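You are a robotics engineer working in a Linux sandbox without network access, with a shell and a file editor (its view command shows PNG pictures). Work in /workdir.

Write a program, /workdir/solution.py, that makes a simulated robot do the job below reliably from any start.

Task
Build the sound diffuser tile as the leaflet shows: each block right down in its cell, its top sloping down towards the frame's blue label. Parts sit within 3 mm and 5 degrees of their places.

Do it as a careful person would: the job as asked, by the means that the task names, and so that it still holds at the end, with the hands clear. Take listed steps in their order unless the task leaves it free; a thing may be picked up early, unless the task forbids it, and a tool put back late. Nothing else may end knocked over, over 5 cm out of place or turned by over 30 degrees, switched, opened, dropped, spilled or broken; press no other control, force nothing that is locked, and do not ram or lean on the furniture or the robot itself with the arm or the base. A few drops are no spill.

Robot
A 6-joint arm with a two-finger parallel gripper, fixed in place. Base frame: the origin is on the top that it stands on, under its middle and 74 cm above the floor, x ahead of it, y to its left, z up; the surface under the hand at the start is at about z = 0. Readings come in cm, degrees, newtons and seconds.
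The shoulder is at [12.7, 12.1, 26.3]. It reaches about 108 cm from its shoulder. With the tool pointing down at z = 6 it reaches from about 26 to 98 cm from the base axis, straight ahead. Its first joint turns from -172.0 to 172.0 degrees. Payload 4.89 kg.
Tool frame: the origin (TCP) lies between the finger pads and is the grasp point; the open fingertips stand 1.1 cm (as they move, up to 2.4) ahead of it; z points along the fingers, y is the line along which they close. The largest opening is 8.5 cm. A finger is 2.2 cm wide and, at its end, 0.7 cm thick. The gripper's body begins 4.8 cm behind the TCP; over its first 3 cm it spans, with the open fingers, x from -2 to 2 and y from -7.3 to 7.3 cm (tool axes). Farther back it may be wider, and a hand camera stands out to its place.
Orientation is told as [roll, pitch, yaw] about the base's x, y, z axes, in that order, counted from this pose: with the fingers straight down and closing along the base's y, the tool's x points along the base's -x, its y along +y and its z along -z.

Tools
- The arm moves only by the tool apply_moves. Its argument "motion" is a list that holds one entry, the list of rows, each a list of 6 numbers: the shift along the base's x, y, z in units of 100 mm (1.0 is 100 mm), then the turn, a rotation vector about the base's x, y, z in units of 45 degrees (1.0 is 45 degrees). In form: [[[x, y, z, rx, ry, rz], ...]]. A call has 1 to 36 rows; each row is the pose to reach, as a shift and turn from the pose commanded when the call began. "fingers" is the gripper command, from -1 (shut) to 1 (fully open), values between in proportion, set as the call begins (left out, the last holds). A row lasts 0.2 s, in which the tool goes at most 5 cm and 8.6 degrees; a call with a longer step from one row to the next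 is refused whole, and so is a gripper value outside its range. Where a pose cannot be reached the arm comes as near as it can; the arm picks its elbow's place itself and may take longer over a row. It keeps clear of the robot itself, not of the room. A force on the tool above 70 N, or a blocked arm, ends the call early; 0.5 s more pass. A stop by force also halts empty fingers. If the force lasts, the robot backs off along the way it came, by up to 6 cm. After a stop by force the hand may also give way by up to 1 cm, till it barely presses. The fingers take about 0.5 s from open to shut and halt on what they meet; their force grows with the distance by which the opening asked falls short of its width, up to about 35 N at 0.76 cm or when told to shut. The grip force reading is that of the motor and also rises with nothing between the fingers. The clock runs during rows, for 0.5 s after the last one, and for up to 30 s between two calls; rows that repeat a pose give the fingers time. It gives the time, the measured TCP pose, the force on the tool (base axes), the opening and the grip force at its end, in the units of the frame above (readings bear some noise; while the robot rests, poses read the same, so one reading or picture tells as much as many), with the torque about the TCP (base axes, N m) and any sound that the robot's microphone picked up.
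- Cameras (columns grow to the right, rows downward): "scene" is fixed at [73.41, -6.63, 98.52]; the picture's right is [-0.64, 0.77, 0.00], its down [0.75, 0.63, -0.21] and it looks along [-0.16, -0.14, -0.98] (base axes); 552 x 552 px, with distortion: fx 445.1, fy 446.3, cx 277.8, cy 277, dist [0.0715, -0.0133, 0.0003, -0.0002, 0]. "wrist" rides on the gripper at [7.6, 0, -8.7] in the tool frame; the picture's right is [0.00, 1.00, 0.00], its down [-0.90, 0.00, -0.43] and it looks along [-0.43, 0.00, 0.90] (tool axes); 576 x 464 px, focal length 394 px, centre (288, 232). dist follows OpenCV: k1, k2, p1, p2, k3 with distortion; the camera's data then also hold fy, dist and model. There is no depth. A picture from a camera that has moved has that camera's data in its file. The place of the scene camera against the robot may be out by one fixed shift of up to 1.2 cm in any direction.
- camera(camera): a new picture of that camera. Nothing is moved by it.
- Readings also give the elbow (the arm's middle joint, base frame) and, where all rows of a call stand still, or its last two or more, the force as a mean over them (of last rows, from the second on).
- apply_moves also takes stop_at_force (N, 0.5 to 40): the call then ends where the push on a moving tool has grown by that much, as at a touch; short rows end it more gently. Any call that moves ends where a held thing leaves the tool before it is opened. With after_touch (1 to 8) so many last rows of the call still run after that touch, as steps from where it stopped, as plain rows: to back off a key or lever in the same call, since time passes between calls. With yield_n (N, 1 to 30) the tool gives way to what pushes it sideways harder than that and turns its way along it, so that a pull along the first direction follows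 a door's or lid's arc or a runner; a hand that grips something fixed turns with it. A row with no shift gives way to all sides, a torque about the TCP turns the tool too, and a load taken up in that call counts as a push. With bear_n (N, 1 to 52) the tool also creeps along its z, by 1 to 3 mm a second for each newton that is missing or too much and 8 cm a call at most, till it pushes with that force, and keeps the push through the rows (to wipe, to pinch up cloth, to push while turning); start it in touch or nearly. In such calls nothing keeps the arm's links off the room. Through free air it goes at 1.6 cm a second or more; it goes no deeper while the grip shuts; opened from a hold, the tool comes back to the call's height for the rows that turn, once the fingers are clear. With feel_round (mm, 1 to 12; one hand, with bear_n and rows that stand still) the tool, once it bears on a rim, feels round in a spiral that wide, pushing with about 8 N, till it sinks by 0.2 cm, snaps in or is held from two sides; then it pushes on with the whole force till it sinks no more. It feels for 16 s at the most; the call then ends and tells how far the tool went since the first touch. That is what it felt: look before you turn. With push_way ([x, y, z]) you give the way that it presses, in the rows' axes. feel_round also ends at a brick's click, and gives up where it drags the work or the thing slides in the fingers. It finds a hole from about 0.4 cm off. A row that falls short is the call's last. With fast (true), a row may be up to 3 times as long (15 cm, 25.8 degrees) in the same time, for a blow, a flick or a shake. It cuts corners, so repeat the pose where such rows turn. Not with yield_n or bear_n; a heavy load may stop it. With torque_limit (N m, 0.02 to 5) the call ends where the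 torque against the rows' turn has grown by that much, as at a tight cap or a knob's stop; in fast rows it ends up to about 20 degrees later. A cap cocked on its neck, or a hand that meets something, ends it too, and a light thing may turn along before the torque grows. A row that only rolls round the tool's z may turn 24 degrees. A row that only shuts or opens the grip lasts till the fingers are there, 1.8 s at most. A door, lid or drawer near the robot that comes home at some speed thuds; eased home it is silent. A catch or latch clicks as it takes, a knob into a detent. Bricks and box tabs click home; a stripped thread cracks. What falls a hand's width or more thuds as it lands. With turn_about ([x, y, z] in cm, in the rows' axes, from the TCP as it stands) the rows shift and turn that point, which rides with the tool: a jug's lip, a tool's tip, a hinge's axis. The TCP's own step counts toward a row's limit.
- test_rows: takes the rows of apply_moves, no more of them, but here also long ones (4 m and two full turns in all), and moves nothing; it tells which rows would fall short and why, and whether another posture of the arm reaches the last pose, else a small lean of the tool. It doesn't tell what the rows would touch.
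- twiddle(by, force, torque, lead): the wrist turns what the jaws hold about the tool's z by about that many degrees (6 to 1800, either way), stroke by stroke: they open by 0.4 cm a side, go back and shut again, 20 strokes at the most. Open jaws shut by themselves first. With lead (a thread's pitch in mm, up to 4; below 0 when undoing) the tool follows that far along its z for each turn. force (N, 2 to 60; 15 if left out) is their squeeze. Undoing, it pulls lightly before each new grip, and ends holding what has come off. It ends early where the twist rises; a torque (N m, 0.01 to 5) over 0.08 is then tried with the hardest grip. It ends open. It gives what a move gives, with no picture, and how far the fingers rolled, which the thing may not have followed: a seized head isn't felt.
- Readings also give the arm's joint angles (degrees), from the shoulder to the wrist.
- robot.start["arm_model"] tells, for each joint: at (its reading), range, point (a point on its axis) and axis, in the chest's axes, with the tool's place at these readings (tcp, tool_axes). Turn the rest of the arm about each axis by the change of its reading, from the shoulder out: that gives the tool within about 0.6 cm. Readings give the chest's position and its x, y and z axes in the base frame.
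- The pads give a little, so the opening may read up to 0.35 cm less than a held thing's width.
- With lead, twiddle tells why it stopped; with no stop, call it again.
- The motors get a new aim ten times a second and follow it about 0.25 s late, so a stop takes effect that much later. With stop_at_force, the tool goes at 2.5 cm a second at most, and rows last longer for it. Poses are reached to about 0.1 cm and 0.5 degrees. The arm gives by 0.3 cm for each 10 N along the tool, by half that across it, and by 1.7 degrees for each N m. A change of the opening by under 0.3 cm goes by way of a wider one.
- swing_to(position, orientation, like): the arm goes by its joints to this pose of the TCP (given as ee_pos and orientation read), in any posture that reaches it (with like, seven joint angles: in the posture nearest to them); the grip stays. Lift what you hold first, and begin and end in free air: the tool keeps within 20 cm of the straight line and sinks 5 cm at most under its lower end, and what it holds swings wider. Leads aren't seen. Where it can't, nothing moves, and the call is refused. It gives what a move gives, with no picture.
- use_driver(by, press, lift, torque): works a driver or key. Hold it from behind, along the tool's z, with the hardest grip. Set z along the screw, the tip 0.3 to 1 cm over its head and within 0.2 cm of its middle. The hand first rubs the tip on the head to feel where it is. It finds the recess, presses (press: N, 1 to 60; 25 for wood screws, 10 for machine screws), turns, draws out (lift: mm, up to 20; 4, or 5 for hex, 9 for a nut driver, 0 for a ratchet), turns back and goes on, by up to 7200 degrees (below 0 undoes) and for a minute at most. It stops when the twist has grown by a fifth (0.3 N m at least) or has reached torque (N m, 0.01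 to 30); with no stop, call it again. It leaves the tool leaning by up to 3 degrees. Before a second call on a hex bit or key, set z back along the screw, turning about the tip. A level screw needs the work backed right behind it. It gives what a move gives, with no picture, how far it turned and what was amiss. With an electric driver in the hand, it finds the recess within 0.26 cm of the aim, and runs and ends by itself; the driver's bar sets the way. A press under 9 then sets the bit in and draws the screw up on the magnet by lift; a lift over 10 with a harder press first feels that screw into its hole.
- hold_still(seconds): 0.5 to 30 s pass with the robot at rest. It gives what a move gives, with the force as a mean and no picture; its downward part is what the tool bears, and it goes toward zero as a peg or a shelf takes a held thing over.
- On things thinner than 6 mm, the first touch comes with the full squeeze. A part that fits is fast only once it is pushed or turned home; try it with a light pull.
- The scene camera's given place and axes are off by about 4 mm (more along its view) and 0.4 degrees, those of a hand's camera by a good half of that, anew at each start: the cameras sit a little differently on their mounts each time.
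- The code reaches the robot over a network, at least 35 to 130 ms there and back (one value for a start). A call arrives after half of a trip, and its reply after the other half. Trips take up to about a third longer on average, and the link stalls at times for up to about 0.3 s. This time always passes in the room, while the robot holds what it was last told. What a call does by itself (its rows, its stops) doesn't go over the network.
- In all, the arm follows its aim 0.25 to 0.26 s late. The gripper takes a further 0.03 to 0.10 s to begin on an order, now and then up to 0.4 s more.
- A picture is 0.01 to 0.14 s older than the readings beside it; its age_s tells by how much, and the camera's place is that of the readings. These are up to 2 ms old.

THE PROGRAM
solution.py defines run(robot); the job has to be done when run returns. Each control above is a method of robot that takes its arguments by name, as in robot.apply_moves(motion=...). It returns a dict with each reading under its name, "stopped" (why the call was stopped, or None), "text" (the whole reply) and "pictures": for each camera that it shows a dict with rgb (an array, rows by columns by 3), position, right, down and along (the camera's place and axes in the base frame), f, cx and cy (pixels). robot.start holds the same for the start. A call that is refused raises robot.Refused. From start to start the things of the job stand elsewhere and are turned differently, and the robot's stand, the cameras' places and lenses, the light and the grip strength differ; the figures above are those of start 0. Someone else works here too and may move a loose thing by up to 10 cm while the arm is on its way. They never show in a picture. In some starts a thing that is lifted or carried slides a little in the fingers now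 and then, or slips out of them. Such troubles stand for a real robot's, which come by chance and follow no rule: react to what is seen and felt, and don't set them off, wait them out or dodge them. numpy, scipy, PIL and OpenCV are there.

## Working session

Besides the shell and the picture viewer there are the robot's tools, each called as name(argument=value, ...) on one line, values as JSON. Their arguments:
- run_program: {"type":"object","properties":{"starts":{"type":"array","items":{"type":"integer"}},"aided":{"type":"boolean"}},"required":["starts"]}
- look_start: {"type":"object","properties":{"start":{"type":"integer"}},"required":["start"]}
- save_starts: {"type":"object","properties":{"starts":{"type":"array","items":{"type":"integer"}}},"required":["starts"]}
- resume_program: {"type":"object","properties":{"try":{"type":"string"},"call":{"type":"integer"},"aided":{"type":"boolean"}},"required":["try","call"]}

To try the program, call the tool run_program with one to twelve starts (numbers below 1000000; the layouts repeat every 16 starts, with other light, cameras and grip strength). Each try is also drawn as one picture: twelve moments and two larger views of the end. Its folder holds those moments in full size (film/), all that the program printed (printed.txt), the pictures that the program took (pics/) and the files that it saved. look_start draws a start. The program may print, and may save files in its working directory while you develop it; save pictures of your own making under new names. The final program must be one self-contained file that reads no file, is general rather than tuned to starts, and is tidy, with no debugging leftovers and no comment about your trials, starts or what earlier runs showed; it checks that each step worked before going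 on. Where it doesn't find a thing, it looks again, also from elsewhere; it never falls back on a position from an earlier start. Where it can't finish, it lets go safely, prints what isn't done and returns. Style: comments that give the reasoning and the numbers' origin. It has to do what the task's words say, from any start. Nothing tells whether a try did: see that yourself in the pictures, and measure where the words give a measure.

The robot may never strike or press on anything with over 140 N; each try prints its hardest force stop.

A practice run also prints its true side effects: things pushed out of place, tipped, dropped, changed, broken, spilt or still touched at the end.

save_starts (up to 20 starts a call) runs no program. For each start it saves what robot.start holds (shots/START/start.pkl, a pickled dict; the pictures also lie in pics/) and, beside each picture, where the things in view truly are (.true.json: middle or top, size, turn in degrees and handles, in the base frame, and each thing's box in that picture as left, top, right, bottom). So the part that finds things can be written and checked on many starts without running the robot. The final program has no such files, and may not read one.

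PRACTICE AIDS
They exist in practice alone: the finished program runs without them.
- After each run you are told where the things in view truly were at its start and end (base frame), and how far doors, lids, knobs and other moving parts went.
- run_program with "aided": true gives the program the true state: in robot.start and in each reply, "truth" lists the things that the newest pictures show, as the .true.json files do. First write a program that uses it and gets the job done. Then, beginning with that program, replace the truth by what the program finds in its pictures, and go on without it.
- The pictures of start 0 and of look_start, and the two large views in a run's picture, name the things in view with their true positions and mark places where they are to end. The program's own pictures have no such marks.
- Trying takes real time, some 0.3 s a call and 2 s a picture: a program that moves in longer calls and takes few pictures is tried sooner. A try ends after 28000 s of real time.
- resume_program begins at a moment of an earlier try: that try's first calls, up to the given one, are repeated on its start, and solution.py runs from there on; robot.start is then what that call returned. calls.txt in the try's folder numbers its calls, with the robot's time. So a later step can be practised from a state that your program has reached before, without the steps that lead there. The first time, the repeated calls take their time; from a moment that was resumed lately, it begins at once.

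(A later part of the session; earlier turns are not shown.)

View /workdir/v/a.png

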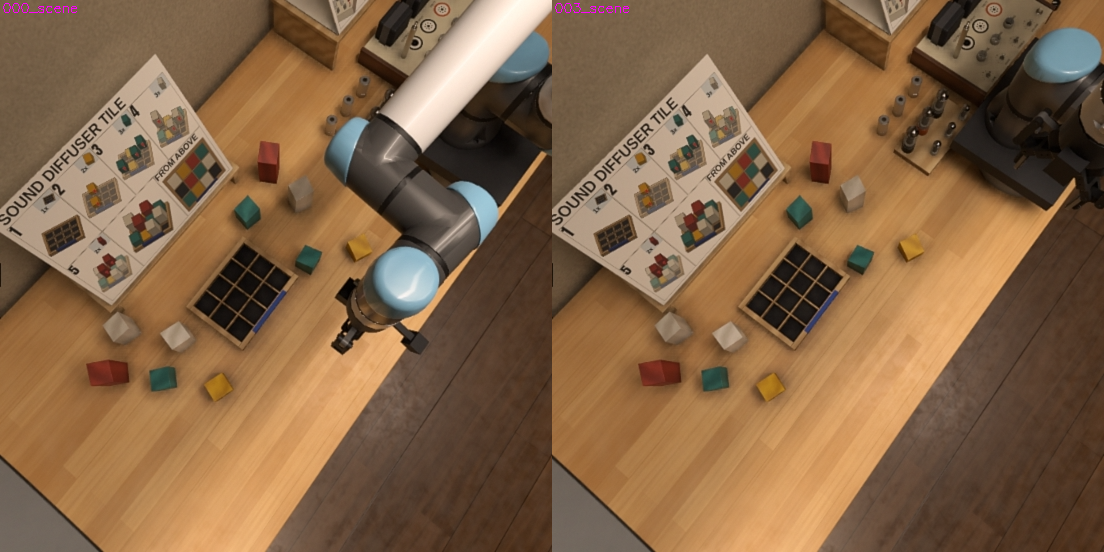

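```bash
cd /workdir; wc -l src/*.py; cat src/a_geometry.py src/b_robot.py
```

```text
  249 src/a_geometry.py
  125 src/b_robot.py
  521 src/c_vision.py
   57 src/d_arm.py
  351 src/e_plan.py
  459 src/f_job.py
 1762 total
"""Builds the sound diffuser tile that the leaflet shows.

The robot finds the leaflet, reads its map, finds the frame and the blocks, and pulls the frame
clear of the leaflet's riser if the hand has no room there. Then it sets the blocks in, in the
leaflet's order (short to tall, which also leaves the fingers room above the neighbours).
Each block is looked at before it is gripped, in the fingers, and in its cell. Whenever a step
doesn't work, the robot backs away, looks over the whole bench and plans anew.

Lengths are in cm, angles in degrees, forces in N; a pose is a 4 x 4 matrix in the base frame.
"""
import itertools
from collections import namedtuple
from functools import lru_cache

import cv2
import numpy as np
from scipy.spatial.transform import Rotation

# ---------------------------------------------------------------------------------------------
# Sizes of the things, measured in close pictures of the hand camera.

# A block's origin is the middle of its foot; its top slopes down towards its own -y.
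# The kinds are listed in the order of the leaflet's steps.
HEIGHT = {"yellow": 3.65, "teal": 6.15, "white": 8.65, "red": 11.15}  # at the top's middle
SIDE = 4.46
RISE = 0.87  # from the top's middle to its high edge

# The frame's origin is the middle of its underside; its label lies on its own -y wall.
COLUMNS, ROWS = 4, 3
PITCH, CELL, WALL = 4.87, 4.62, 1.16
RIM, DIVIDER, FLOOR = 2.6, 2.52, 1.1  # heights of the outer wall, the dividers and the cells' floor
FRAME_X, FRAME_Y = 10.78, 8.35  # half of its length and width
LABEL_X, LABEL_WIDTH = 5.95, 0.9

# The leaflet's origin is on the bench under the middle of the sheet's lower edge; y runs back.
SHEET_FOOT, SHEET_LEAN = 7.2, np.radians(60)
MAP_MIDDLE, MAP_PITCH = (12.6, 6.3), 3.0  # the "from above" map, along and up the sheet

UP = np.array([0.0, 0.0, 1.0])
RANDOM = np.random.default_rng(0)  # for the searches and for varying a plan that has failed


class Setback(Exception):
    """A step did not work; the robot looks again and plans anew."""


# ---------------------------------------------------------------------------------------------
# Geometry. Every solid is convex and has eight corners in the order of box().

FACES = np.array([(0, 3, 2, 1), (4, 5, 6, 7), (0, 1, 5, 4), (1, 2, 6, 5), (2, 3, 7, 6), (3, 0, 4, 7)])
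EDGES = np.array([(0, 1), (1, 2), (2, 3), (3, 0), (4, 5), (5, 6), (6, 7), (7, 4),
                  (0, 4), (1, 5), (2, 6), (3, 7)])
# +1 where a face runs along an edge, -1 where it runs against it.
FACE_EDGES = np.array([[((a, b) in ring) - ((b, a) in ring) for a, b in EDGES]
                       for ring in (list(zip(face, np.roll(face, -1))) for face in FACES)])


def pose(shift=(0, 0, 0), turn=(0, 0, 0)):
    """One pose or many, from shifts and rotation vectors."""
    shift, turn = np.broadcast_arrays(np.asarray(shift, float), np.asarray(turn, float))
    result = np.zeros(shift.shape[:-1] + (4, 4))
    turns = Rotation.from_rotvec(turn.reshape(-1, 3).copy(), degrees=True).as_matrix()
    result[..., :3, :3] = turns.reshape(shift.shape[:-1] + (3, 3))
    result[..., :3, 3] = shift
    result[..., 3, 3] = 1
    return result


def pose_of_axes(position, x, y, z):
    result = pose(position)
    result[:3, :3] = Rotation.from_matrix(np.column_stack([x, y, z])).as_matrix()
    return result


def flat_pose(x, y, yaw):
    """One pose or many on the bench."""
    x, y, yaw = np.broadcast_arrays(x, y, yaw)
    return pose(np.stack([x, y, 0 * x], -1), yaw[..., None] * UP)


def inverse(where):
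    return np.linalg.inv(where)


def put(where, points):
    """Points given in a pose's own axes, in the base frame."""
    return np.asarray(points) @ np.swapaxes(where[..., :3, :3], -1, -2) + where[..., None, :3, 3]


def turn_of(where):
    return Rotation.from_matrix(where[..., :3, :3]).as_rotvec(degrees=True)


def yaw_of(where):
    return np.degrees(np.arctan2(where[1, 0], where[0, 0]))


def angle_between(a, b):
    return np.linalg.norm(turn_of(a @ inverse(b)))


def gap_between(a, b):
    return np.linalg.norm(a[:3, 3] - b[:3, 3])


def raised(where, height):
    return pose(np.multiply.outer(height, UP)) @ where


def varied(where, change, pivot):
    """The pose after a change (shift, turn) that is told in the axes of the pose `pivot`."""
    return pivot @ pose(change[..., :3], change[..., 3:]) @ inverse(pivot) @ where


def between(start, end, shares):
    """One pose or many on the straight way from one pose to another."""
    poses = pose(turn=np.multiply.outer(shares, turn_of(end @ inverse(start)))) @ start
    poses[..., :3, 3] = start[:3, 3] + np.multiply.outer(shares, (end - start)[:3, 3])
    return poses


def unit(vectors):
    return vectors / np.maximum(np.linalg.norm(vectors, axis=-1, keepdims=True), 1e-9)


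def lattice(*axes):
    """Rows with every combination of the given values."""
    return np.stack(np.meshgrid(*axes, indexing="ij"), -1).reshape(-1, len(axes))


def box(x, y, z):
    """The corners of the box with these three spans."""
    ring = ((x[0], y[0]), (x[1], y[0]), (x[1], y[1]), (x[0], y[1]))
    return np.array([(a, b, c) for c in z for a, b in ring], float)


def planes(solid):
    """Outward normals and offsets of a solid's faces."""
    corner = solid[FACES]
    normals = unit(np.cross(corner[:, 2] - corner[:, 0], corner[:, 3] - corner[:, 1]))
    return normals, (normals * corner[:, 0]).sum(1)


def distance_to(solid, points):
    """Below zero inside the solid; outside it never more than the true distance."""
    normals, offsets = planes(solid)
    return (points @ normals.T - offsets).max(-1)


def hides(solid, points, eye, margin):
    """Which points' lines of sight pass through the solid, grown by the margin."""
    normals, offsets = planes(solid)
    a, b = points @ normals.T - offsets - margin, eye @ normals.T - offsets - margin
    crossing = a / np.where(a == b, 1e-9, a - b)
    enters = np.where(a > 0, np.where(b > 0, 2, crossing), 0).max(1)
    leaves = np.where((a <= 0) & (b > 0), crossing, 1).min(1)
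    return enters < leaves


def skin(solid, spacing):
    """Points spread over a solid's faces."""
    points = []
    for a, b, c, d in solid[FACES]:
        s, t = (np.linspace(0, 1, int(np.linalg.norm(side) / spacing) + 2) for side in (b - a, d - a))
        s, t = lattice(s, t).T[..., None]
        points.append((a * (1 - s) + b * s) * (1 - t) + (d * (1 - s) + c * s) * t)
    return np.unique(np.concatenate(points).round(3), axis=0)


def along_lines(starts, ends, spacing=0.4, end_gap=0.4):
    """Points on straight edges, short of their corners, each with its edge's direction."""
    points, directions = [], []
    for a, b in zip(starts, ends):
        length = np.linalg.norm(b - a)
        steps = np.linspace(end_gap, length - end_gap, int((length - 2 * end_gap) / spacing) + 2)
        points.append(a + steps[:, None] * unit(b - a))
        directions.append(np.tile(unit(b - a), (len(steps), 1)))
    return np.concatenate(points), np.concatenate(directions)


# ---------------------------------------------------------------------------------------------
# The things.

@lru_cache
def block_shape(kind):
    shape = box((-SIDE / 2, SIDE / 2), (-SIDE / 2, SIDE / 2), (0, HEIGHT[kind]))
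    shape[4:, 2] += RISE * np.sign(shape[4:, 1])
    return shape


@lru_cache
def resting_poses(kind):
    """The block lying on each of its faces with its middle over the origin; upright comes first."""
    shape, poses = block_shape(kind), []
    for normal in planes(shape)[0]:
        lying = pose(turn=Rotation.align_vectors([-UP], [normal])[0].as_rotvec(degrees=True))
        corners = put(lying, shape)
        poses.append(pose(-np.r_[corners.mean(0)[:2], corners[:, 2].min()]) @ lying)
    return poses


def quarter_turns(where):
    """The poses of a block that differ from this one only by the way it slopes."""
    return where @ pose(turn=np.outer((0, 90, 180, 270), UP))


def cell_pose(cell):
    """Where a block belongs in the frame. Cells are (row, column) as on the leaflet's map."""
    row, column = cell
    return pose(((column - (COLUMNS - 1) / 2) * PITCH, ((ROWS - 1) / 2 - row) * PITCH, FLOOR))


def on_sheet(along, up):
    """A point of the sheet, in the leaflet's axes."""
    return np.array([along, up * np.cos(SHEET_LEAN), SHEET_FOOT + up * np.sin(SHEET_LEAN)])


def on_map(cell):
    """Where the sheet shows that cell."""
    x, y = cell_pose(cell)[:2, 3] * MAP_PITCH / PITCH + MAP_MIDDLE
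    return x, y


CELLS = list(itertools.product(range(ROWS), range(COLUMNS)))
FRAME_SHAPE = box((-FRAME_X, FRAME_X), (-FRAME_Y, FRAME_Y), (0, RIM))
# The riser juts 1.2 cm out from under the 42 x 30 cm sheet, which may stand 2 degrees askew on it
# (0.8 cm at its ends). The wall is about 19 cm behind the sheet's foot.
RISER_SHAPE = box((-22.5, 22.5), (-2.0, 20), (0, SHEET_FOOT))
SHEET_SHAPE = box((-21, 21), (0, 20), (SHEET_FOOT, on_sheet(0, 30.5)[2]))
SHEET_SHAPE[4:6, 1] = on_sheet(0, 30.5)[1]
WALL_SHAPE = box((-200, 200), (17, 60), (0, 200))
# Other jobs' leaflets stand along the same wall, from about 55 cm to either side.
NEIGHBOUR_SHAPES = [box(x, (-3, 20), (0, 35)) for x in ((-200, -53), (53, 200))]


class Block:
    """A block as the robot believes it to lie."""

    def __init__(self, kind, where, views=()):
        self.kind, self.pose = kind, where
        self.views = list(views)  # the pictures that show it where it is now

    @property
    def solid(self):
        return put(self.pose, block_shape(self.kind))

    @property
    def middle(self):
        return self.solid.mean(0)


# ---------------------------------------------------------------------------------------------
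# The robot's shape and kinematics. Link lengths are those of robot.start["arm_model"].

SHOULDER = np.array([6.0, 0.0, 26.3])
UPPER_ARM, FOREARM, WRIST_LINK, TOOL_LENGTH = 42.5, 39.2, 10.0, 24.2
UPPER_ARM_ASIDE, FOREARM_ASIDE, WRIST_ASIDE = 13.8, 0.7, 13.4  # from the first joint's axis
# The joints' ranges, less a few degrees. The elbow stays bent and the wrist off its singularities.
JOINT_LOW = np.array([-165, -90, 14, -60, 20, -171])
JOINT_HIGH = np.array([165, 108, 161, 268, 160, 171])
# The robot's own stand, as the scene camera shows it: a plate with a post on one corner.
PLATE = box((-13.3, 14.3), (-22, 12.5), (0, 10.1))
POST, POST_RADIUS = np.array([-9.5, -17.3]), 3.4  # with the 0.8 cm that the arm refuses to enter
POST_HEAD = box((-9, 9), (-9, 9), (82, 100)) + np.r_[POST, 0]  # where test_rows says the arm would meet it

# From the robot's description; the shapes of the fingers are read off the hand camera's picture.
TOOL_DOWN = np.diag([-1.0, 1.0, -1.0, 1.0])
CAMERA_ON_TOOL = pose((7.57, 0, -8.655), (0, -25.5, 0)) @ pose(turn=(0, 0, 90))
FULL_OPENING = 8.5


def fingertip(opening):
    """How far the tips stand ahead of the TCP: each finger swings on a link of 5.75 cm."""
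    return np.sqrt(5.75 ** 2 - (opening / 2 - 0.57) ** 2) - 3.3


def finger_solids(opening):
    """Pad, knuckle and linkage of both fingers, in the tool's axes."""
    tip, inner = fingertip(opening), opening / 2
    pad = box((-1.1, 1.1), (inner, inner + 0.8), (tip - 3.8, tip))
    pad[2:4, 1] += 0.7
    knuckle = box((-1.5, 1.5), (inner, inner + 3.1), (tip - 5.6, tip - 3.6))
    knuckle[6:8, 1] -= 1.4
    linkage = box((-2, 2), (0, max(inner + 3.1, 6.6)), (-9.5, tip - 5.6))
    linkage[4:6, 2] = -6.3
    return [put(pose(turn=(0, 0, turn)), part) for part in (pad, knuckle, linkage) for turn in (0, 180)]


@lru_cache
def hand_points(opening):
    """Points on the fingers, the gripper's body, the camera and its bracket."""
    rest = [box((-3.8, 3.8), (-4.2, 4.2), (-14, -6.3)), box((3.8, 7.5), (-1.5, 1.5), (-14, -9)),
            put(CAMERA_ON_TOOL, box((-2.4, 2.4), (-2.4, 2.4), (-2.8, 0.5)))]
    return np.concatenate([skin(solid, 1.0) for solid in finger_solids(opening)]
                          + [skin(solid, 1.6) for solid in rest])


def arm_shape(tools):
    """Joint angles (NaN beyond reach) for many tool poses, and balls that fill the arm's links."""
    x, z = tools[:, :3, 0], tools[:, :3, 2]
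    wrist = tools[:, :3, 3] - TOOL_LENGTH * z - SHOULDER

    def dot(a, b):
        return (a * b).sum(-1, keepdims=True)

    with np.errstate(invalid="ignore"):
        swing = (np.arctan2(wrist[:, 1:2], wrist[:, :1])
                 - np.arcsin(WRIST_ASIDE / np.linalg.norm(wrist[:, :2], axis=1, keepdims=True)))
        ahead = np.hstack([np.cos(swing), np.sin(swing), 0 * swing])
        left = np.cross(UP, ahead)
        pitch = np.arctan2(-dot(z, ahead), -z[:, 2:])
        link = ahead * np.cos(pitch) - UP * np.sin(pitch)
        reach = wrist - WRIST_LINK * link - WRIST_ASIDE * left
        bend = np.arccos((dot(reach, reach) - UPPER_ARM ** 2 - FOREARM ** 2) / (2 * UPPER_ARM * FOREARM))
    lean = (np.arctan2(dot(reach, ahead), reach[:, 2:])
            - np.arctan2(FOREARM * np.sin(bend), UPPER_ARM + FOREARM * np.cos(bend)))
    roll = np.arctan2(dot(np.cross(x, link), z), -dot(link, x))
    joints = np.degrees(np.hstack([swing, lean, bend, lean + bend - pitch,
                                   np.arccos(dot(z, left).clip(-1, 1)), roll]))

    elbow = UPPER_ARM * (ahead * np.sin(lean) + UP * np.cos(lean))
    fore = unit(reach - elbow)
    # From, to, radius and number of balls: upper arm, forearm, its two housings, wrist and flange.
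    links = ((UPPER_ARM_ASIDE * left, elbow + UPPER_ARM_ASIDE * left, 6.5, 9),
             (elbow + FOREARM_ASIDE * left, reach + FOREARM_ASIDE * left, 4.2, 12),
             (elbow, elbow + 10 * fore, 5.2, 3),
             (reach - 5.5 * fore - 2.3 * left, reach + 2.2 * fore - left, 4.6, 3),
             (reach + 2.0 * left, reach + WRIST_ASIDE * left, 5.2, 4),
             (wrist - WRIST_LINK * link, wrist, 5.2, 3),
             (wrist - 2.0 * z, wrist + 10 * z, 5.0, 4))
    balls = np.concatenate([a[:, None] + np.linspace(0, 1, count)[:, None] * (b - a)[:, None]
                            for a, b, _, count in links], axis=1)
    radii = np.concatenate([[radius] * count for _, _, radius, count in links])
    return joints, balls + SHOULDER, radii


def tools_at(joints):
    """The tool's poses at rows of joint angles."""
    swing, lean, bend, wrist, side, roll = np.radians(joints).T[..., None]
    ahead = np.hstack([np.cos(swing), np.sin(swing), 0 * swing])
    left = np.cross(UP, ahead)

    def tipped(angle):
        return ahead * np.sin(angle) + UP * np.cos(angle)

    link = tipped(lean + bend - wrist + np.pi / 2)
    z = np.cross(left, link) * np.sin(side) + left * np.cos(side)
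    x = np.cross(link, z) * np.sin(roll) - link * np.cos(roll)
    tools = pose(SHOULDER + UPPER_ARM * tipped(lean) + FOREARM * tipped(lean + bend) + WRIST_LINK * link
                 + WRIST_ASIDE * left + TOOL_LENGTH * z)
    tools[:, :3, :3] = np.stack([x, np.cross(z, x), z], -1)
    return tools


def reachable(tools, spare=0):
    """Which tool poses keep all joints within range, with so many degrees to spare."""
    joints = arm_shape(tools)[0]
    return ((joints > JOINT_LOW + spare) & (joints < JOINT_HIGH - spare)).all(1)


def straight(start, end, step=3.0):
    """Poses along the straight way, without its start; a row may go 5 cm and 8.6 degrees."""
    count = int(max(gap_between(start, end) / step, angle_between(start, end) / 8)) + 1
    return between(start, end, np.linspace(0, 1, count + 1)[1:])


def by_joints(start, end):
    """The way on which all joints turn evenly, so that none is wound past its limit. It is cut into
    steps of 3.5 cm or 7.5 degrees, a little under what a row may go."""
    first, last = arm_shape(np.array([start, end]))[0]
    fine = tools_at(np.linspace(first, last, 800))
    rows = np.maximum(np.linalg.norm(np.diff(fine[:, :3, 3], axis=0), axis=1) / 3.5,
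                      np.linalg.norm(turn_of(fine[1:] @ inverse(fine[:-1])), axis=1) / 7.5).cumsum()
    return fine[1 + np.searchsorted(rows, np.linspace(0, rows[-1], int(rows[-1]) + 2)[1:]).clip(0, 798)]
```

```bash
cd /workdir; cat src/d_arm.py
```

```text
# ---------------------------------------------------------------------------------------------
# Driving the robot.

class Arm:
    """Moves the tool by poses in the base frame, and keeps the last readings."""

    def __init__(self, robot):
        self.robot = robot
        self.cameras = {"scene": Camera(0.9), "wrist": Camera(0.3)}  # their places' errors, as described
        self._read(robot.start)
        self.squeezing = False
        # Rows count from the pose last commanded, which no reading gives. After a push it lies some
        # millimetres off the measured one, so it is taken as a running mean of readings in free air.
        self.aim, self.readings = self.tool, 1

    def _read(self, reply):
        turn = Rotation.from_euler("xyz", reply["orientation"], degrees=True).as_rotvec(degrees=True)
        self.tool = pose(reply["ee_pos"], turn) @ TOOL_DOWN
        self.opening = reply["gripper_width"]
        self.force = np.array(reply.get("mean force", reply["contact_force"]))

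    def follow(self, path, opening=None, **options):
        """Runs the tool through these poses and lets it settle. False if it didn't get there."""
        path = np.array([*path, path[-1]])
        if opening is not None:
            options["fingers"] = float(np.clip(2 * opening / FULL_OPENING - 1, -1, 1))
            self.squeezing = opening == 0
        # Twenty rows turn by under 180 degrees, so their rotation vectors stay unambiguous.
        for part in np.array_split(path, (len(path) + 19) // 20):
            rows = np.hstack([(part - self.aim)[:, :3, 3] / 10, turn_of(part @ inverse(self.aim)) / 45])
            try:
                reply = self.robot.apply_moves(motion=[rows.tolist()], **options)
            except self.robot.Refused as refusal:
                print(f"A move was refused: {refusal}")
                return False
            self._read(reply)
            self.aim = part[-1]
            # A push ends wherever it ends. Otherwise the arm gives by far less than a centimetre.
            if reply["stopped"] or "bear_n" in options or gap_between(self.tool, self.aim) > 1.2:
                self.aim, self.readings = self.tool, 0
                return False
        if np.linalg.norm(self.force) < 2:  # no more than noise and a block's weight
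            self.readings += 1
            self.aim = between(self.aim, self.tool, 1 / self.readings)
        return True

    def go(self, goal, step=3.0, **options):
        return self.follow(straight(self.aim, goal, step), **options)

    def grip(self, opening):
        self.follow([self.aim], opening)

    def look(self, name="wrist"):
        picture = self.robot.camera(camera=name)["pictures"][name]
        return View(picture, self.cameras[name], self.tool, self.opening, name == "wrist")
```

```bash
cd /workdir; cat src/f_job.py
```

```text
# ---------------------------------------------------------------------------------------------
# The job.

# Forces at which a move ends. The readings' noise is about 1 N, and so is a block's weight.
TOUCH, BUMP, SNAG = 5, 10, 20
PUSH = 12  # seats a block, and is well under what its grip holds by friction
SEATED = 0.25  # a block that stands prouder than this is not right down; the task allows 0.3


class Job:
    """The steps of the work. Each raises a Setback if it sees or feels that it hasn't worked."""

    def __init__(self, robot):
        self.arm, self.bench = Arm(robot), Bench()
        self.held = None  # the block in the fingers, with its pose in the tool's axes
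        self.width = 0  # of the grip on it
        self.taken_from = None
        self.sure = False  # whether the bench is known to be as it was last seen

    # Moving and looking.

    def hand(self):
        """Points on the hand and on what it holds, in the tool's axes."""
        points = hand_points(round(self.arm.opening, 1))
        return np.vstack([points, skin(self.held.solid, 1.5)]) if self.held else points

    def lowest(self, tools):
        return put(tools, self.hand())[..., 2].min(-1)

    def travel(self, *goals):
        """Goes to the first of the goals to which there is a clear way. Down among the things it
        goes by feel, as someone may have moved one."""
        for goal in goals:
            path = route(self.arm.aim, goal, self.hand(), self.bench.solids())
            if path is not None:
                high, low = np.split(path, [1 + np.flatnonzero(self.lowest(path) > SAFE_HEIGHT - 2)[-1]])
                if not self.arm.follow(high) or (len(low) and not self.arm.follow(low, stop_at_force=BUMP)):
                    raise Setback("the block slipped out" if self.lost else "the arm was stopped on its way")
                return
        raise Setback("there is no clear way")

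    def look_at(self, target, distance, side):
        """A view of the hand camera; the side is told in the leaflet's axes."""
        arm, bench = self.arm, self.bench
        options = viewpoints(target, distance, bench.leaflet[:3, :3] @ side, arm.aim, self.hand(), bench.solids())
        self.travel(*itertools.islice(options, 16))
        return arm.look()

    def look_at_bench(self, along, wander=0):
        """A view of the bench in front of the leaflet, or to its side. From 52 cm a picture spans over
        60 cm, the bench's whole depth. With wander, the place and the side are varied."""
        aim, side = RANDOM.uniform(-wander, wander, (2, 3)) * (1, 1, 0)
        return self.look_at(put(self.bench.leaflet, [(along, -19, 3) + 9 * aim])[0], 52, (0, -0.3, 1) + 0.5 * side)

    def look_at_tile(self):
        """Two views from nearly above, so that the tall blocks hide little of the short ones."""
        return [self.look_at(self.bench.frame[:3, 3] + 6 * UP, 30, (side, -0.1, 1)) for side in (0.25, -0.25)]

    def find_frame(self, views):
        """Where the frame roughly is, by its colours: three quarters of them have to agree, or fewer
        with each block that stands in it and hides some."""
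        placed = self.bench.placed
        frame, agrees = find_marks(views, tile_marks(placed), (0, LABEL_WIDTH / 2 - FRAME_Y, RIM), "blue")
        return frame if agrees > 0.5 - 0.025 * len(placed) else None

    def fit_frame(self, views, hidden_by=(), reaches=(6, 4, 3, 2, 2), calibrate=False):
        """Where the frame exactly is, by its edges. Even from afar and full of blocks it meets about
        half of them; once it has been moved, a tenth are met by chance."""
        bench = self.bench
        solids = bench.furniture + [block.solid for block in bench.loose] + list(hidden_by)
        spread = ON_BENCH * (0.5, 0.5, 0, 0, 0, 2)
        frame, support = fit_tile(views, bench.frame, bench.placed, solids, spread, reaches, calibrate)
        note("frame", support, (inverse(bench.frame) @ frame)[:2, 3], angle_between(frame, bench.frame))
        if support < 0.35:
            raise Setback("the frame is not where it was")
        bench.frame = frame

    def get_bearings(self):
        """Finds the leaflet in the scene camera's picture. The arm is drawn in and held higher than
        the leaflet, clear of whatever stands on the bench. If it isn't seen, the arm swings aside, and
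        the hand camera looks as well."""
        arm, bench = self.arm, self.bench
        arm.go(way_out(arm.aim, self.hand(), 38), opening=FULL_OPENING)
        swing, views = arm_shape(arm.aim[None])[0][0, 0], []
        for aside in (0, 35, -35, 70, -70):
            lookout = tools_at(np.array([[np.clip(swing + aside, -95, 95), -24, 108, 84, 90, 0]]))[0]
            arm.follow(by_joints(arm.aim, lookout))
            views.append(arm.look("scene"))
            if aside:
                views.append(arm.look())
            bench.leaflet, agrees = find_leaflet(views)
            note("bearings", aside, agrees, bench.leaflet[:2, 3] if agrees else None)
            if agrees > 0.55:
                return
        raise Setback("the leaflet can't be found")

    def seek_frame(self):
        """Looks for the frame with the hand camera, as the leaflet may hide its label from the other."""
        views = []
        for along in (0, 30, -30):
            views.append(self.look_at_bench(along, min(self.bench.caprice / 20, 1)))
            self.bench.frame = self.find_frame(views)
            if self.bench.frame is not None:
                return
        raise Setback("the frame can't be found")

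    def calibrate(self):
        """Views of the frame from several sides and distances tell how the hand camera truly sits."""
        bench = self.bench
        sides = ((34, (-0.4, -0.2, 1)), (30, (0, -0.6, 1)), (30, (0.4, 0, 1)), (25, (0, 0.15, 1)))
        views = [self.look_at(bench.frame[:3, 3] + RIM * UP, distance, side) for distance, side in sides]
        bench.frame = self.find_frame(views)
        if bench.frame is None:
            raise Setback("the frame is not where it was")
        self.fit_frame(views, reaches=(10, 6, 4, 3, 2, 2), calibrate=True)
        if min(tile_agreement([view], bench.frame, {}) for view in views) < 0.3:
            raise Setback("the frame was moved between two views")

    def read_leaflet(self):
        """Reads the map from where the whole sheet fills the picture; from other sides if it glares."""
        bench = self.bench
        for side in ((0, -0.9, 1), (-0.5, -1.2, 1), (0.5, -0.6, 1)):
            view = self.look_at(put(bench.leaflet, [on_sheet(5, 9)])[0], 42, side)
            leaflet, agrees = find_leaflet([view])
            plan = agrees > 0.55 and read_map(view, leaflet)
            note("leaflet", agrees, leaflet[:2, 3], yaw_of(leaflet), plan and "".join(plan.get(c, "-")[0] for c in CELLS))
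            if plan:
                bench.leaflet, bench.plan = leaflet, plan
                return
        raise Setback("the leaflet can't be read")

    def align_scene(self, views):
        """Puts the scene camera's place right by the frame, which the hand camera has measured."""
        bench, rough = self.bench, self.find_frame(views)
        if rough is not None and gap_between(rough, bench.frame) < 3.5:  # its place is good to 2.5 cm
            views[0].camera.error[:3] += (bench.frame - rough)[:3, 3] @ views[0].given[:3, :3]
            fit_tile(views, bench.frame, bench.placed, bench.furniture, np.zeros(6), (3, 2, 2), calibrate=True)
        note("cameras", self.arm.cameras["wrist"].error, views[0].camera.error)

    def survey(self):
        """Looks over the whole bench for the frame and the loose blocks; from other places too, if
        some are missing. The pictures overlap by half, so that each block is seen from two sides."""
        bench, close, far = self.bench, [], []
        for attempt in range(3):
            nearer_end = np.copysign(30 + 3 * attempt, (inverse(bench.leaflet) @ self.arm.aim)[0, 3])
            for along in (nearer_end, 0, -nearer_end):
                close.append(self.look_at_bench(along, min(attempt + bench.caprice / 20, 1)))
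                if along:  # at either end, the arm hides another part of the scene camera's picture
                    far.append(self.arm.look("scene"))
            bench.views, bench.loose = close + far, []
            frame = self.find_frame(close)
            if frame is not None:
                bench.frame = frame
                self.fit_frame(close, reaches=(8, 6, 4, 3, 2, 2))
                self.align_scene(far)
                missing = bench.find_blocks()
                note("survey", missing, len(bench.clutter), [(b.kind[0], *b.middle.round(1), round(yaw_of(b.pose)), round(b.pose[2, 2], 2)) for b in bench.loose])
                if not missing or (attempt and bench.due not in missing):
                    return
        if frame is None:
            raise Setback("the frame can't be found")

    def check_strays(self):
        """A block that slipped out over its cell may have dropped right in. The survey only tells that
        it is about there, so a close look decides."""
        bench = self.bench
        for block, cell in itertools.product(list(bench.loose), bench.open_cells()):
            if block.kind == bench.plan[cell] and gap_between(block.pose, bench.frame @ cell_pose(cell)) < 1:
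                views = self.look_at_tile()
                bench.loose.remove(block)
                if bench.is_seated(cell, views):
                    bench.placed[cell] = block.kind
                else:
                    bench.loose.append(block)

    # Handling.

    def examine(self, block):
        """A close look at a block. False if it stands so differently that the grip must be planned
        anew. All views of it decide how it lies and slopes; the close one gives its exact place."""
        bench, view = self.bench, self.arm.look()
        block.views.append(view)
        fit = bench.block_fit(block.kind, block.views, block.middle, block)
        # A shaded side can lose its colour and mislead the search, so the expected place gets its own trials.
        starts = [fit.any_pose(block.middle)[0], *quarter_turns(block.pose)]
        where, overall = fit.best_of(starts, freedom(block.kind, starts[0]), reaches=(8, 4, 3, 2, 2))
        fit = bench.block_fit(block.kind, [view], block.middle, block)
        where, quality = fit.polish(where, fit.middle(where), freedom(block.kind, where), (8, 4, 3, 2, 2))
        note("examine", block.kind, overall, quality, gap_between(where, block.pose), angle_between(where, block.pose), where[2, 2], where[2, 3])
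        if min(overall, quality) < POOR_FIT:
            raise Setback(f"a {block.kind} block is not where it was")
        # Half of the fingers' play, and of what the pads square up as they shut.
        as_planned = gap_between(where, block.pose) < 0.5 and angle_between(where, block.pose) < 5
        block.pose = where
        return as_planned

    def take(self, block, grip):
        """Grips a block and lifts it clear of a cell's depth. It comes back empty-handed if the block
        turns out to stand otherwise than planned."""
        arm, bench = self.arm, self.bench
        self.travel(backed_off(block.pose @ grip.pose, HOVER))
        if not self.examine(block):
            return
        tool = block.pose @ grip.pose
        arm.go(backed_off(tool, HOVER - 1), opening=grip.width + 2 * grip.play)
        if not arm.go(tool, 0.5, stop_at_force=TOUCH):
            raise Setback("the fingers met something")
        # Someone may have moved the block while the hand came down.
        fit = bench.block_fit(block.kind, [arm.look()], block.middle, block)
        spread = ON_BENCH * (0.3, 0.3, 0, 0, 0, 2)
        where, quality = fit.polish(block.pose, pose(block.middle), spread, (8, 4, 3, 2, 2))
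        note("before closing", quality, gap_between(where, block.pose), (arm.tool - tool)[:3, 3])
        if quality < HIDDEN_FIT:
            raise Setback(f"a {block.kind} block is not where it was")
        arm.grip(0)
        if abs(arm.opening - grip.width) > 0.5:  # the pads give by up to 0.35 cm
            raise Setback("the grip failed")
        bench.remove(block)
        self.held, self.width, self.taken_from = Block(block.kind, inverse(arm.tool) @ where), grip.width, where
        if not arm.go(raised(arm.aim, 3.5), 1.0):
            raise Setback("the block was lost in lifting it")

    @property
    def lost(self):
        """Whether the fingers have shut where a block should be."""
        return self.held is not None and abs(self.arm.opening - self.width) > 1.0

    def check_hold(self):
        """Measures how the block sits in the fingers. Gives the view."""
        view = self.arm.look()
        if self.lost:
            raise Setback("the block slipped out")
        where = view.tool @ self.held.pose
        found, quality = BlockFit(self.held.kind, [view], where[:3, 3], [], []).in_fingers(where, view.tool)
        note("hold", quality, (inverse(view.tool @ pose((0, 0, 1.2))) @ found @ inverse(where) @ view.tool @ pose((0, 0, 1.2)))[:3, 3], angle_between(found, where))
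        if quality > HIDDEN_FIT:
            self.held.pose = inverse(view.tool) @ found
        elif self.sure:
            raise Setback("the block in the fingers can't be made out")
        return view

    def carried(self):
        """The held block, in the base frame."""
        return Block(self.held.kind, self.arm.tool @ self.held.pose)

    def current_grip(self):
        return Grip(inverse(self.held.pose), self.width)

    def let_go(self, play):
        """Opens by no more than there is room for, and backs off along the fingers."""
        self.arm.grip(self.arm.opening + 2 * play)
        self.held = None
        self.arm.go(backed_off(self.arm.aim, HOVER), 1.5)

    def set_in(self, cell):
        """Lowers the held block into its cell and presses it home. The cell is only 1.6 mm wider than
        the block, and the arm is good to about 1 mm, so on the rim the hand feels round for the cell."""
        arm, bench, kind = self.arm, self.bench, self.held.kind
        neighbours = [other for at, other in bench.placed.items() if abs(np.subtract(at, cell)).max() < 2]
        above = max([RIM - FLOOR] + [HEIGHT[other] + RISE for other in neighbours]) + 1.5

        def seat(height=0.0):
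            return raised(bench.frame @ cell_pose(cell) @ inverse(self.held.pose), height)

        def proud():
            return self.carried().pose[2, 3] - FLOOR

        def press(**feeling):
            if proud() < RIM - FLOOR + 0.3 and not self.lost:  # never on top of a neighbour
                arm.follow([arm.aim] * 9, bear_n=PUSH, push_way=[0, 0, -1], **feeling)
                note("  push", feeling, proud(), arm.force)

        self.travel(seat(above))
        for _ in range(4):
            view = self.check_hold()
            self.fit_frame([view], [self.carried().solid])
            if not bench.fits_cell(kind, self.current_grip(), bench.frame @ cell_pose(cell), bench.solids(), 0):
                note('no fit', room(seat(), hand_points(5.5), bench.solids()), arm_shape(seat()[None])[0])
                return  # it has slid so that the hand has no room; another place is found for it
            # Slowly over the last stretch, as a stop by force comes a quarter of a second late.
            start, rim = seat(above - 0.5), seat(RIM - FLOOR + 0.4)
            arm.follow([*straight(arm.aim, start, 0.5), start, *straight(start, rim, 0.5),
                        *straight(rim, seat(-0.3), 0.25)], stop_at_force=TOUCH)
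            note("  first", proud(), (inverse(bench.frame @ cell_pose(cell)) @ self.carried().pose)[:2, 3], arm.force)
            press()
            if proud() > SEATED:
                press(feel_round=4)
            note("in", cell, proud(), arm.force)
            if self.lost:
                raise Setback("the block slipped out")
            if proud() < 2 * SEATED:  # so deep in, the rest is the error of the hold; the camera will tell
                self.let_go(NARROW_PLAY)
                view = arm.look()
                self.fit_frame([view], [put(bench.frame @ cell_pose(cell), block_shape(kind))])
                if not (bench.is_seated(cell, [view]) or bench.is_seated(cell, self.look_at_tile())):
                    raise Setback("the block doesn't sit right in its cell")
                bench.placed[cell] = kind
                return
            arm.go(raised(arm.aim, above - proud()), 1.0)
        raise Setback("the block doesn't go into its cell")

    def set_down(self, goal):
        """Lowers the held block till it touches the bench. Where it touches early, it has slid."""
        arm, kind = self.arm, self.held.kind
        self.travel(raised(goal @ inverse(self.held.pose), 4))
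        for _ in range(3):
            self.check_hold()
            tool = goal @ inverse(self.held.pose)
            if room(tool, hand_points(self.width), []) < 0.1:
                return
            near = raised(tool, 0.8)
            arm.follow([*straight(arm.aim, near, 0.5), *straight(near, raised(tool, -0.5), 0.2)], stop_at_force=TOUCH)
            note("down", gap_between(self.carried().pose, goal), arm.force)
            if self.lost:
                raise Setback("the block slipped out")
            if gap_between(self.carried().pose, goal) < 0.6:
                self.let_go(WIDE_PLAY)
                self.bench.loose.append(Block(kind, goal))
                self.examine(self.bench.loose[-1])
                return
            arm.go(raised(arm.aim, 3), 1.0)
        raise Setback("the block doesn't reach the bench")

    def pull_frame(self):
        """Draws the frame out from the leaflet's riser by its wall, just as far as the hand needs."""
        arm, bench = self.arm, self.bench
        goal = bench.better_frame_pose()
        swept = put(straight(bench.frame, goal, 1.0), FRAME_SHAPE)
        note("pull", gap_between(goal, bench.frame), angle_between(goal, bench.frame))
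        for block in bench.loose:
            if min(distance_to(solid, skin(block.solid, 1.0)).min() for solid in swept) < 0.6:
                move = bench.move_aside(block, bench.ways_to_take(block), swept)
                if not move:
                    raise Setback("a block is in the frame's way")
                self.carry_out(move)
                return
        grip = bench.wall_grip(goal)
        self.travel(raised(bench.frame @ grip, HOVER))
        self.fit_frame([arm.look()])
        arm.go(raised(bench.frame @ grip, HOVER - 1), opening=WALL_OPENING)
        if not arm.go(bench.frame @ grip, 0.5, stop_at_force=TOUCH):
            raise Setback("the fingers met something")
        self.fit_frame([arm.look()])
        arm.grip(0)
        pulled = abs(arm.opening - WALL) < 0.4 and arm.go(goal @ grip, 0.4, stop_at_force=SNAG)
        self.let_go(0.8)
        if not pulled:
            raise Setback("the frame didn't come along")
        bench.frame = goal
        self.fit_frame([arm.look()], reaches=(12, 8, 4, 3, 2, 2))

    def carry_out(self, move):
        if not self.held:
            self.take(move.block, move.grip)
        if self.held and move.cell:
            self.set_in(move.cell)
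        elif self.held:
            self.set_down(move.goal)

    def place_held(self):
        """Finds a place for a block that is still in the hand. After a setback that is the bench,
        so that it isn't carried about while the robot looks round."""
        bench = self.bench
        self.check_hold()
        block, ways = self.carried(), [self.current_grip()]
        move = self.sure and block.kind == bench.due and bench.move_to_cell(block, ways, 0)
        self.carry_out(move or bench.move_aside(block, ways) or Move(block, ways[0], self.taken_from, None))

    def inspect(self):
        """A last look at the whole tile, which also takes the hand clear of it. A block that is in
        doubt gets a look from straight above, where its neighbours hide none of its top."""
        bench, views = self.bench, self.look_at_tile()
        self.fit_frame(views)
        for cell in list(bench.placed):
            above = (bench.frame @ cell_pose(cell))[:3, 3] + 6 * UP
            if not (bench.is_seated(cell, views) or bench.is_seated(cell, [self.look_at(above, 30, UP)])):
                del bench.placed[cell]
                raise Setback("a block no longer sits right in its cell")

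    def step(self):
        """Does the next thing that is needed. True when the tile is built."""
        bench = self.bench
        if self.held:
            self.place_held()
        elif not bench.plan:
            self.get_bearings()
            self.seek_frame()
            self.calibrate()
            self.read_leaflet()
        elif not self.sure:
            self.survey()
            self.check_strays()
            self.sure = True
        elif not bench.open_cells():
            self.inspect()
            return True
        elif not bench.frame_has_room(bench.frame):
            self.pull_frame()
        else:
            self.carry_out(bench.next_move())
        return False

    def back_away(self):
        """After a setback: frees the fingers unless they hold a block, and gets them up from the work."""
        arm = self.arm
        if self.held and not self.lost:
            arm.go(way_out(arm.aim, self.hand(), 4), 1.0)
            return
        self.held = None
        if self.lowest(arm.aim) < SAFE_HEIGHT:
            if arm.squeezing and arm.opening > 0.5:
                arm.grip(arm.opening + 2 * NARROW_PLAY)
            way = backed_off(arm.aim, np.arange(1, HOVER + 1))
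            arm.follow([arm.aim, *way[reachable(way)]])
            arm.go(way_out(arm.aim, self.hand(), SAFE_HEIGHT))
        arm.grip(FULL_OPENING)

    def build(self):
        """Goes on as long as blocks keep getting into the tile. A block usually takes one step, and
        up to eight if it falls and has to be stood up again; 36 allow for that several times over."""
        bench, steps, most = self.bench, 0, 0
        while steps < 36:
            steps += 1
            try:
                if self.step():
                    return True
            except Setback as reason:
                print(f"Looking again: {reason}.")
                note("SETBACK", reason, self.arm.reply["stopped"], self.arm.tool[:3, 3], self.arm.reply["text"].replace("\n", " | ") if "stopped on" in str(reason) and not self.arm.reply["stopped"] else "")
                self.sure = False
                bench.caprice += 0 if self.lost else 10  # a slip is chance, and no fault of the plan
                self.back_away()
            if len(bench.placed) > most:
                steps, most, bench.caprice = 0, len(bench.placed), 0
        return False

    def give_up(self):
        """Lowers a block that is still held till it touches, lets go and gets clear."""
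        if self.held and not self.lost:
            self.arm.go(raised(self.arm.aim, -self.lowest(self.arm.aim)), 0.5, stop_at_force=TOUCH)
            self.let_go(NARROW_PLAY)
        self.back_away()


def run(robot):
    job = Job(robot)
    if job.build():
        print("The tile is built.")
        return
    job.give_up()
    bench = job.bench
    if not bench.plan:
        print("Not done: the leaflet wasn't read, so no block is set in.")
    for row, column in bench.open_cells():
        print(f"Not done: the {bench.plan[row, column]} block in row {row + 1}, column {column + 1} of the map.")
    if bench.plan and not bench.open_cells():
        print("Not done: the last check of the tile.")
```

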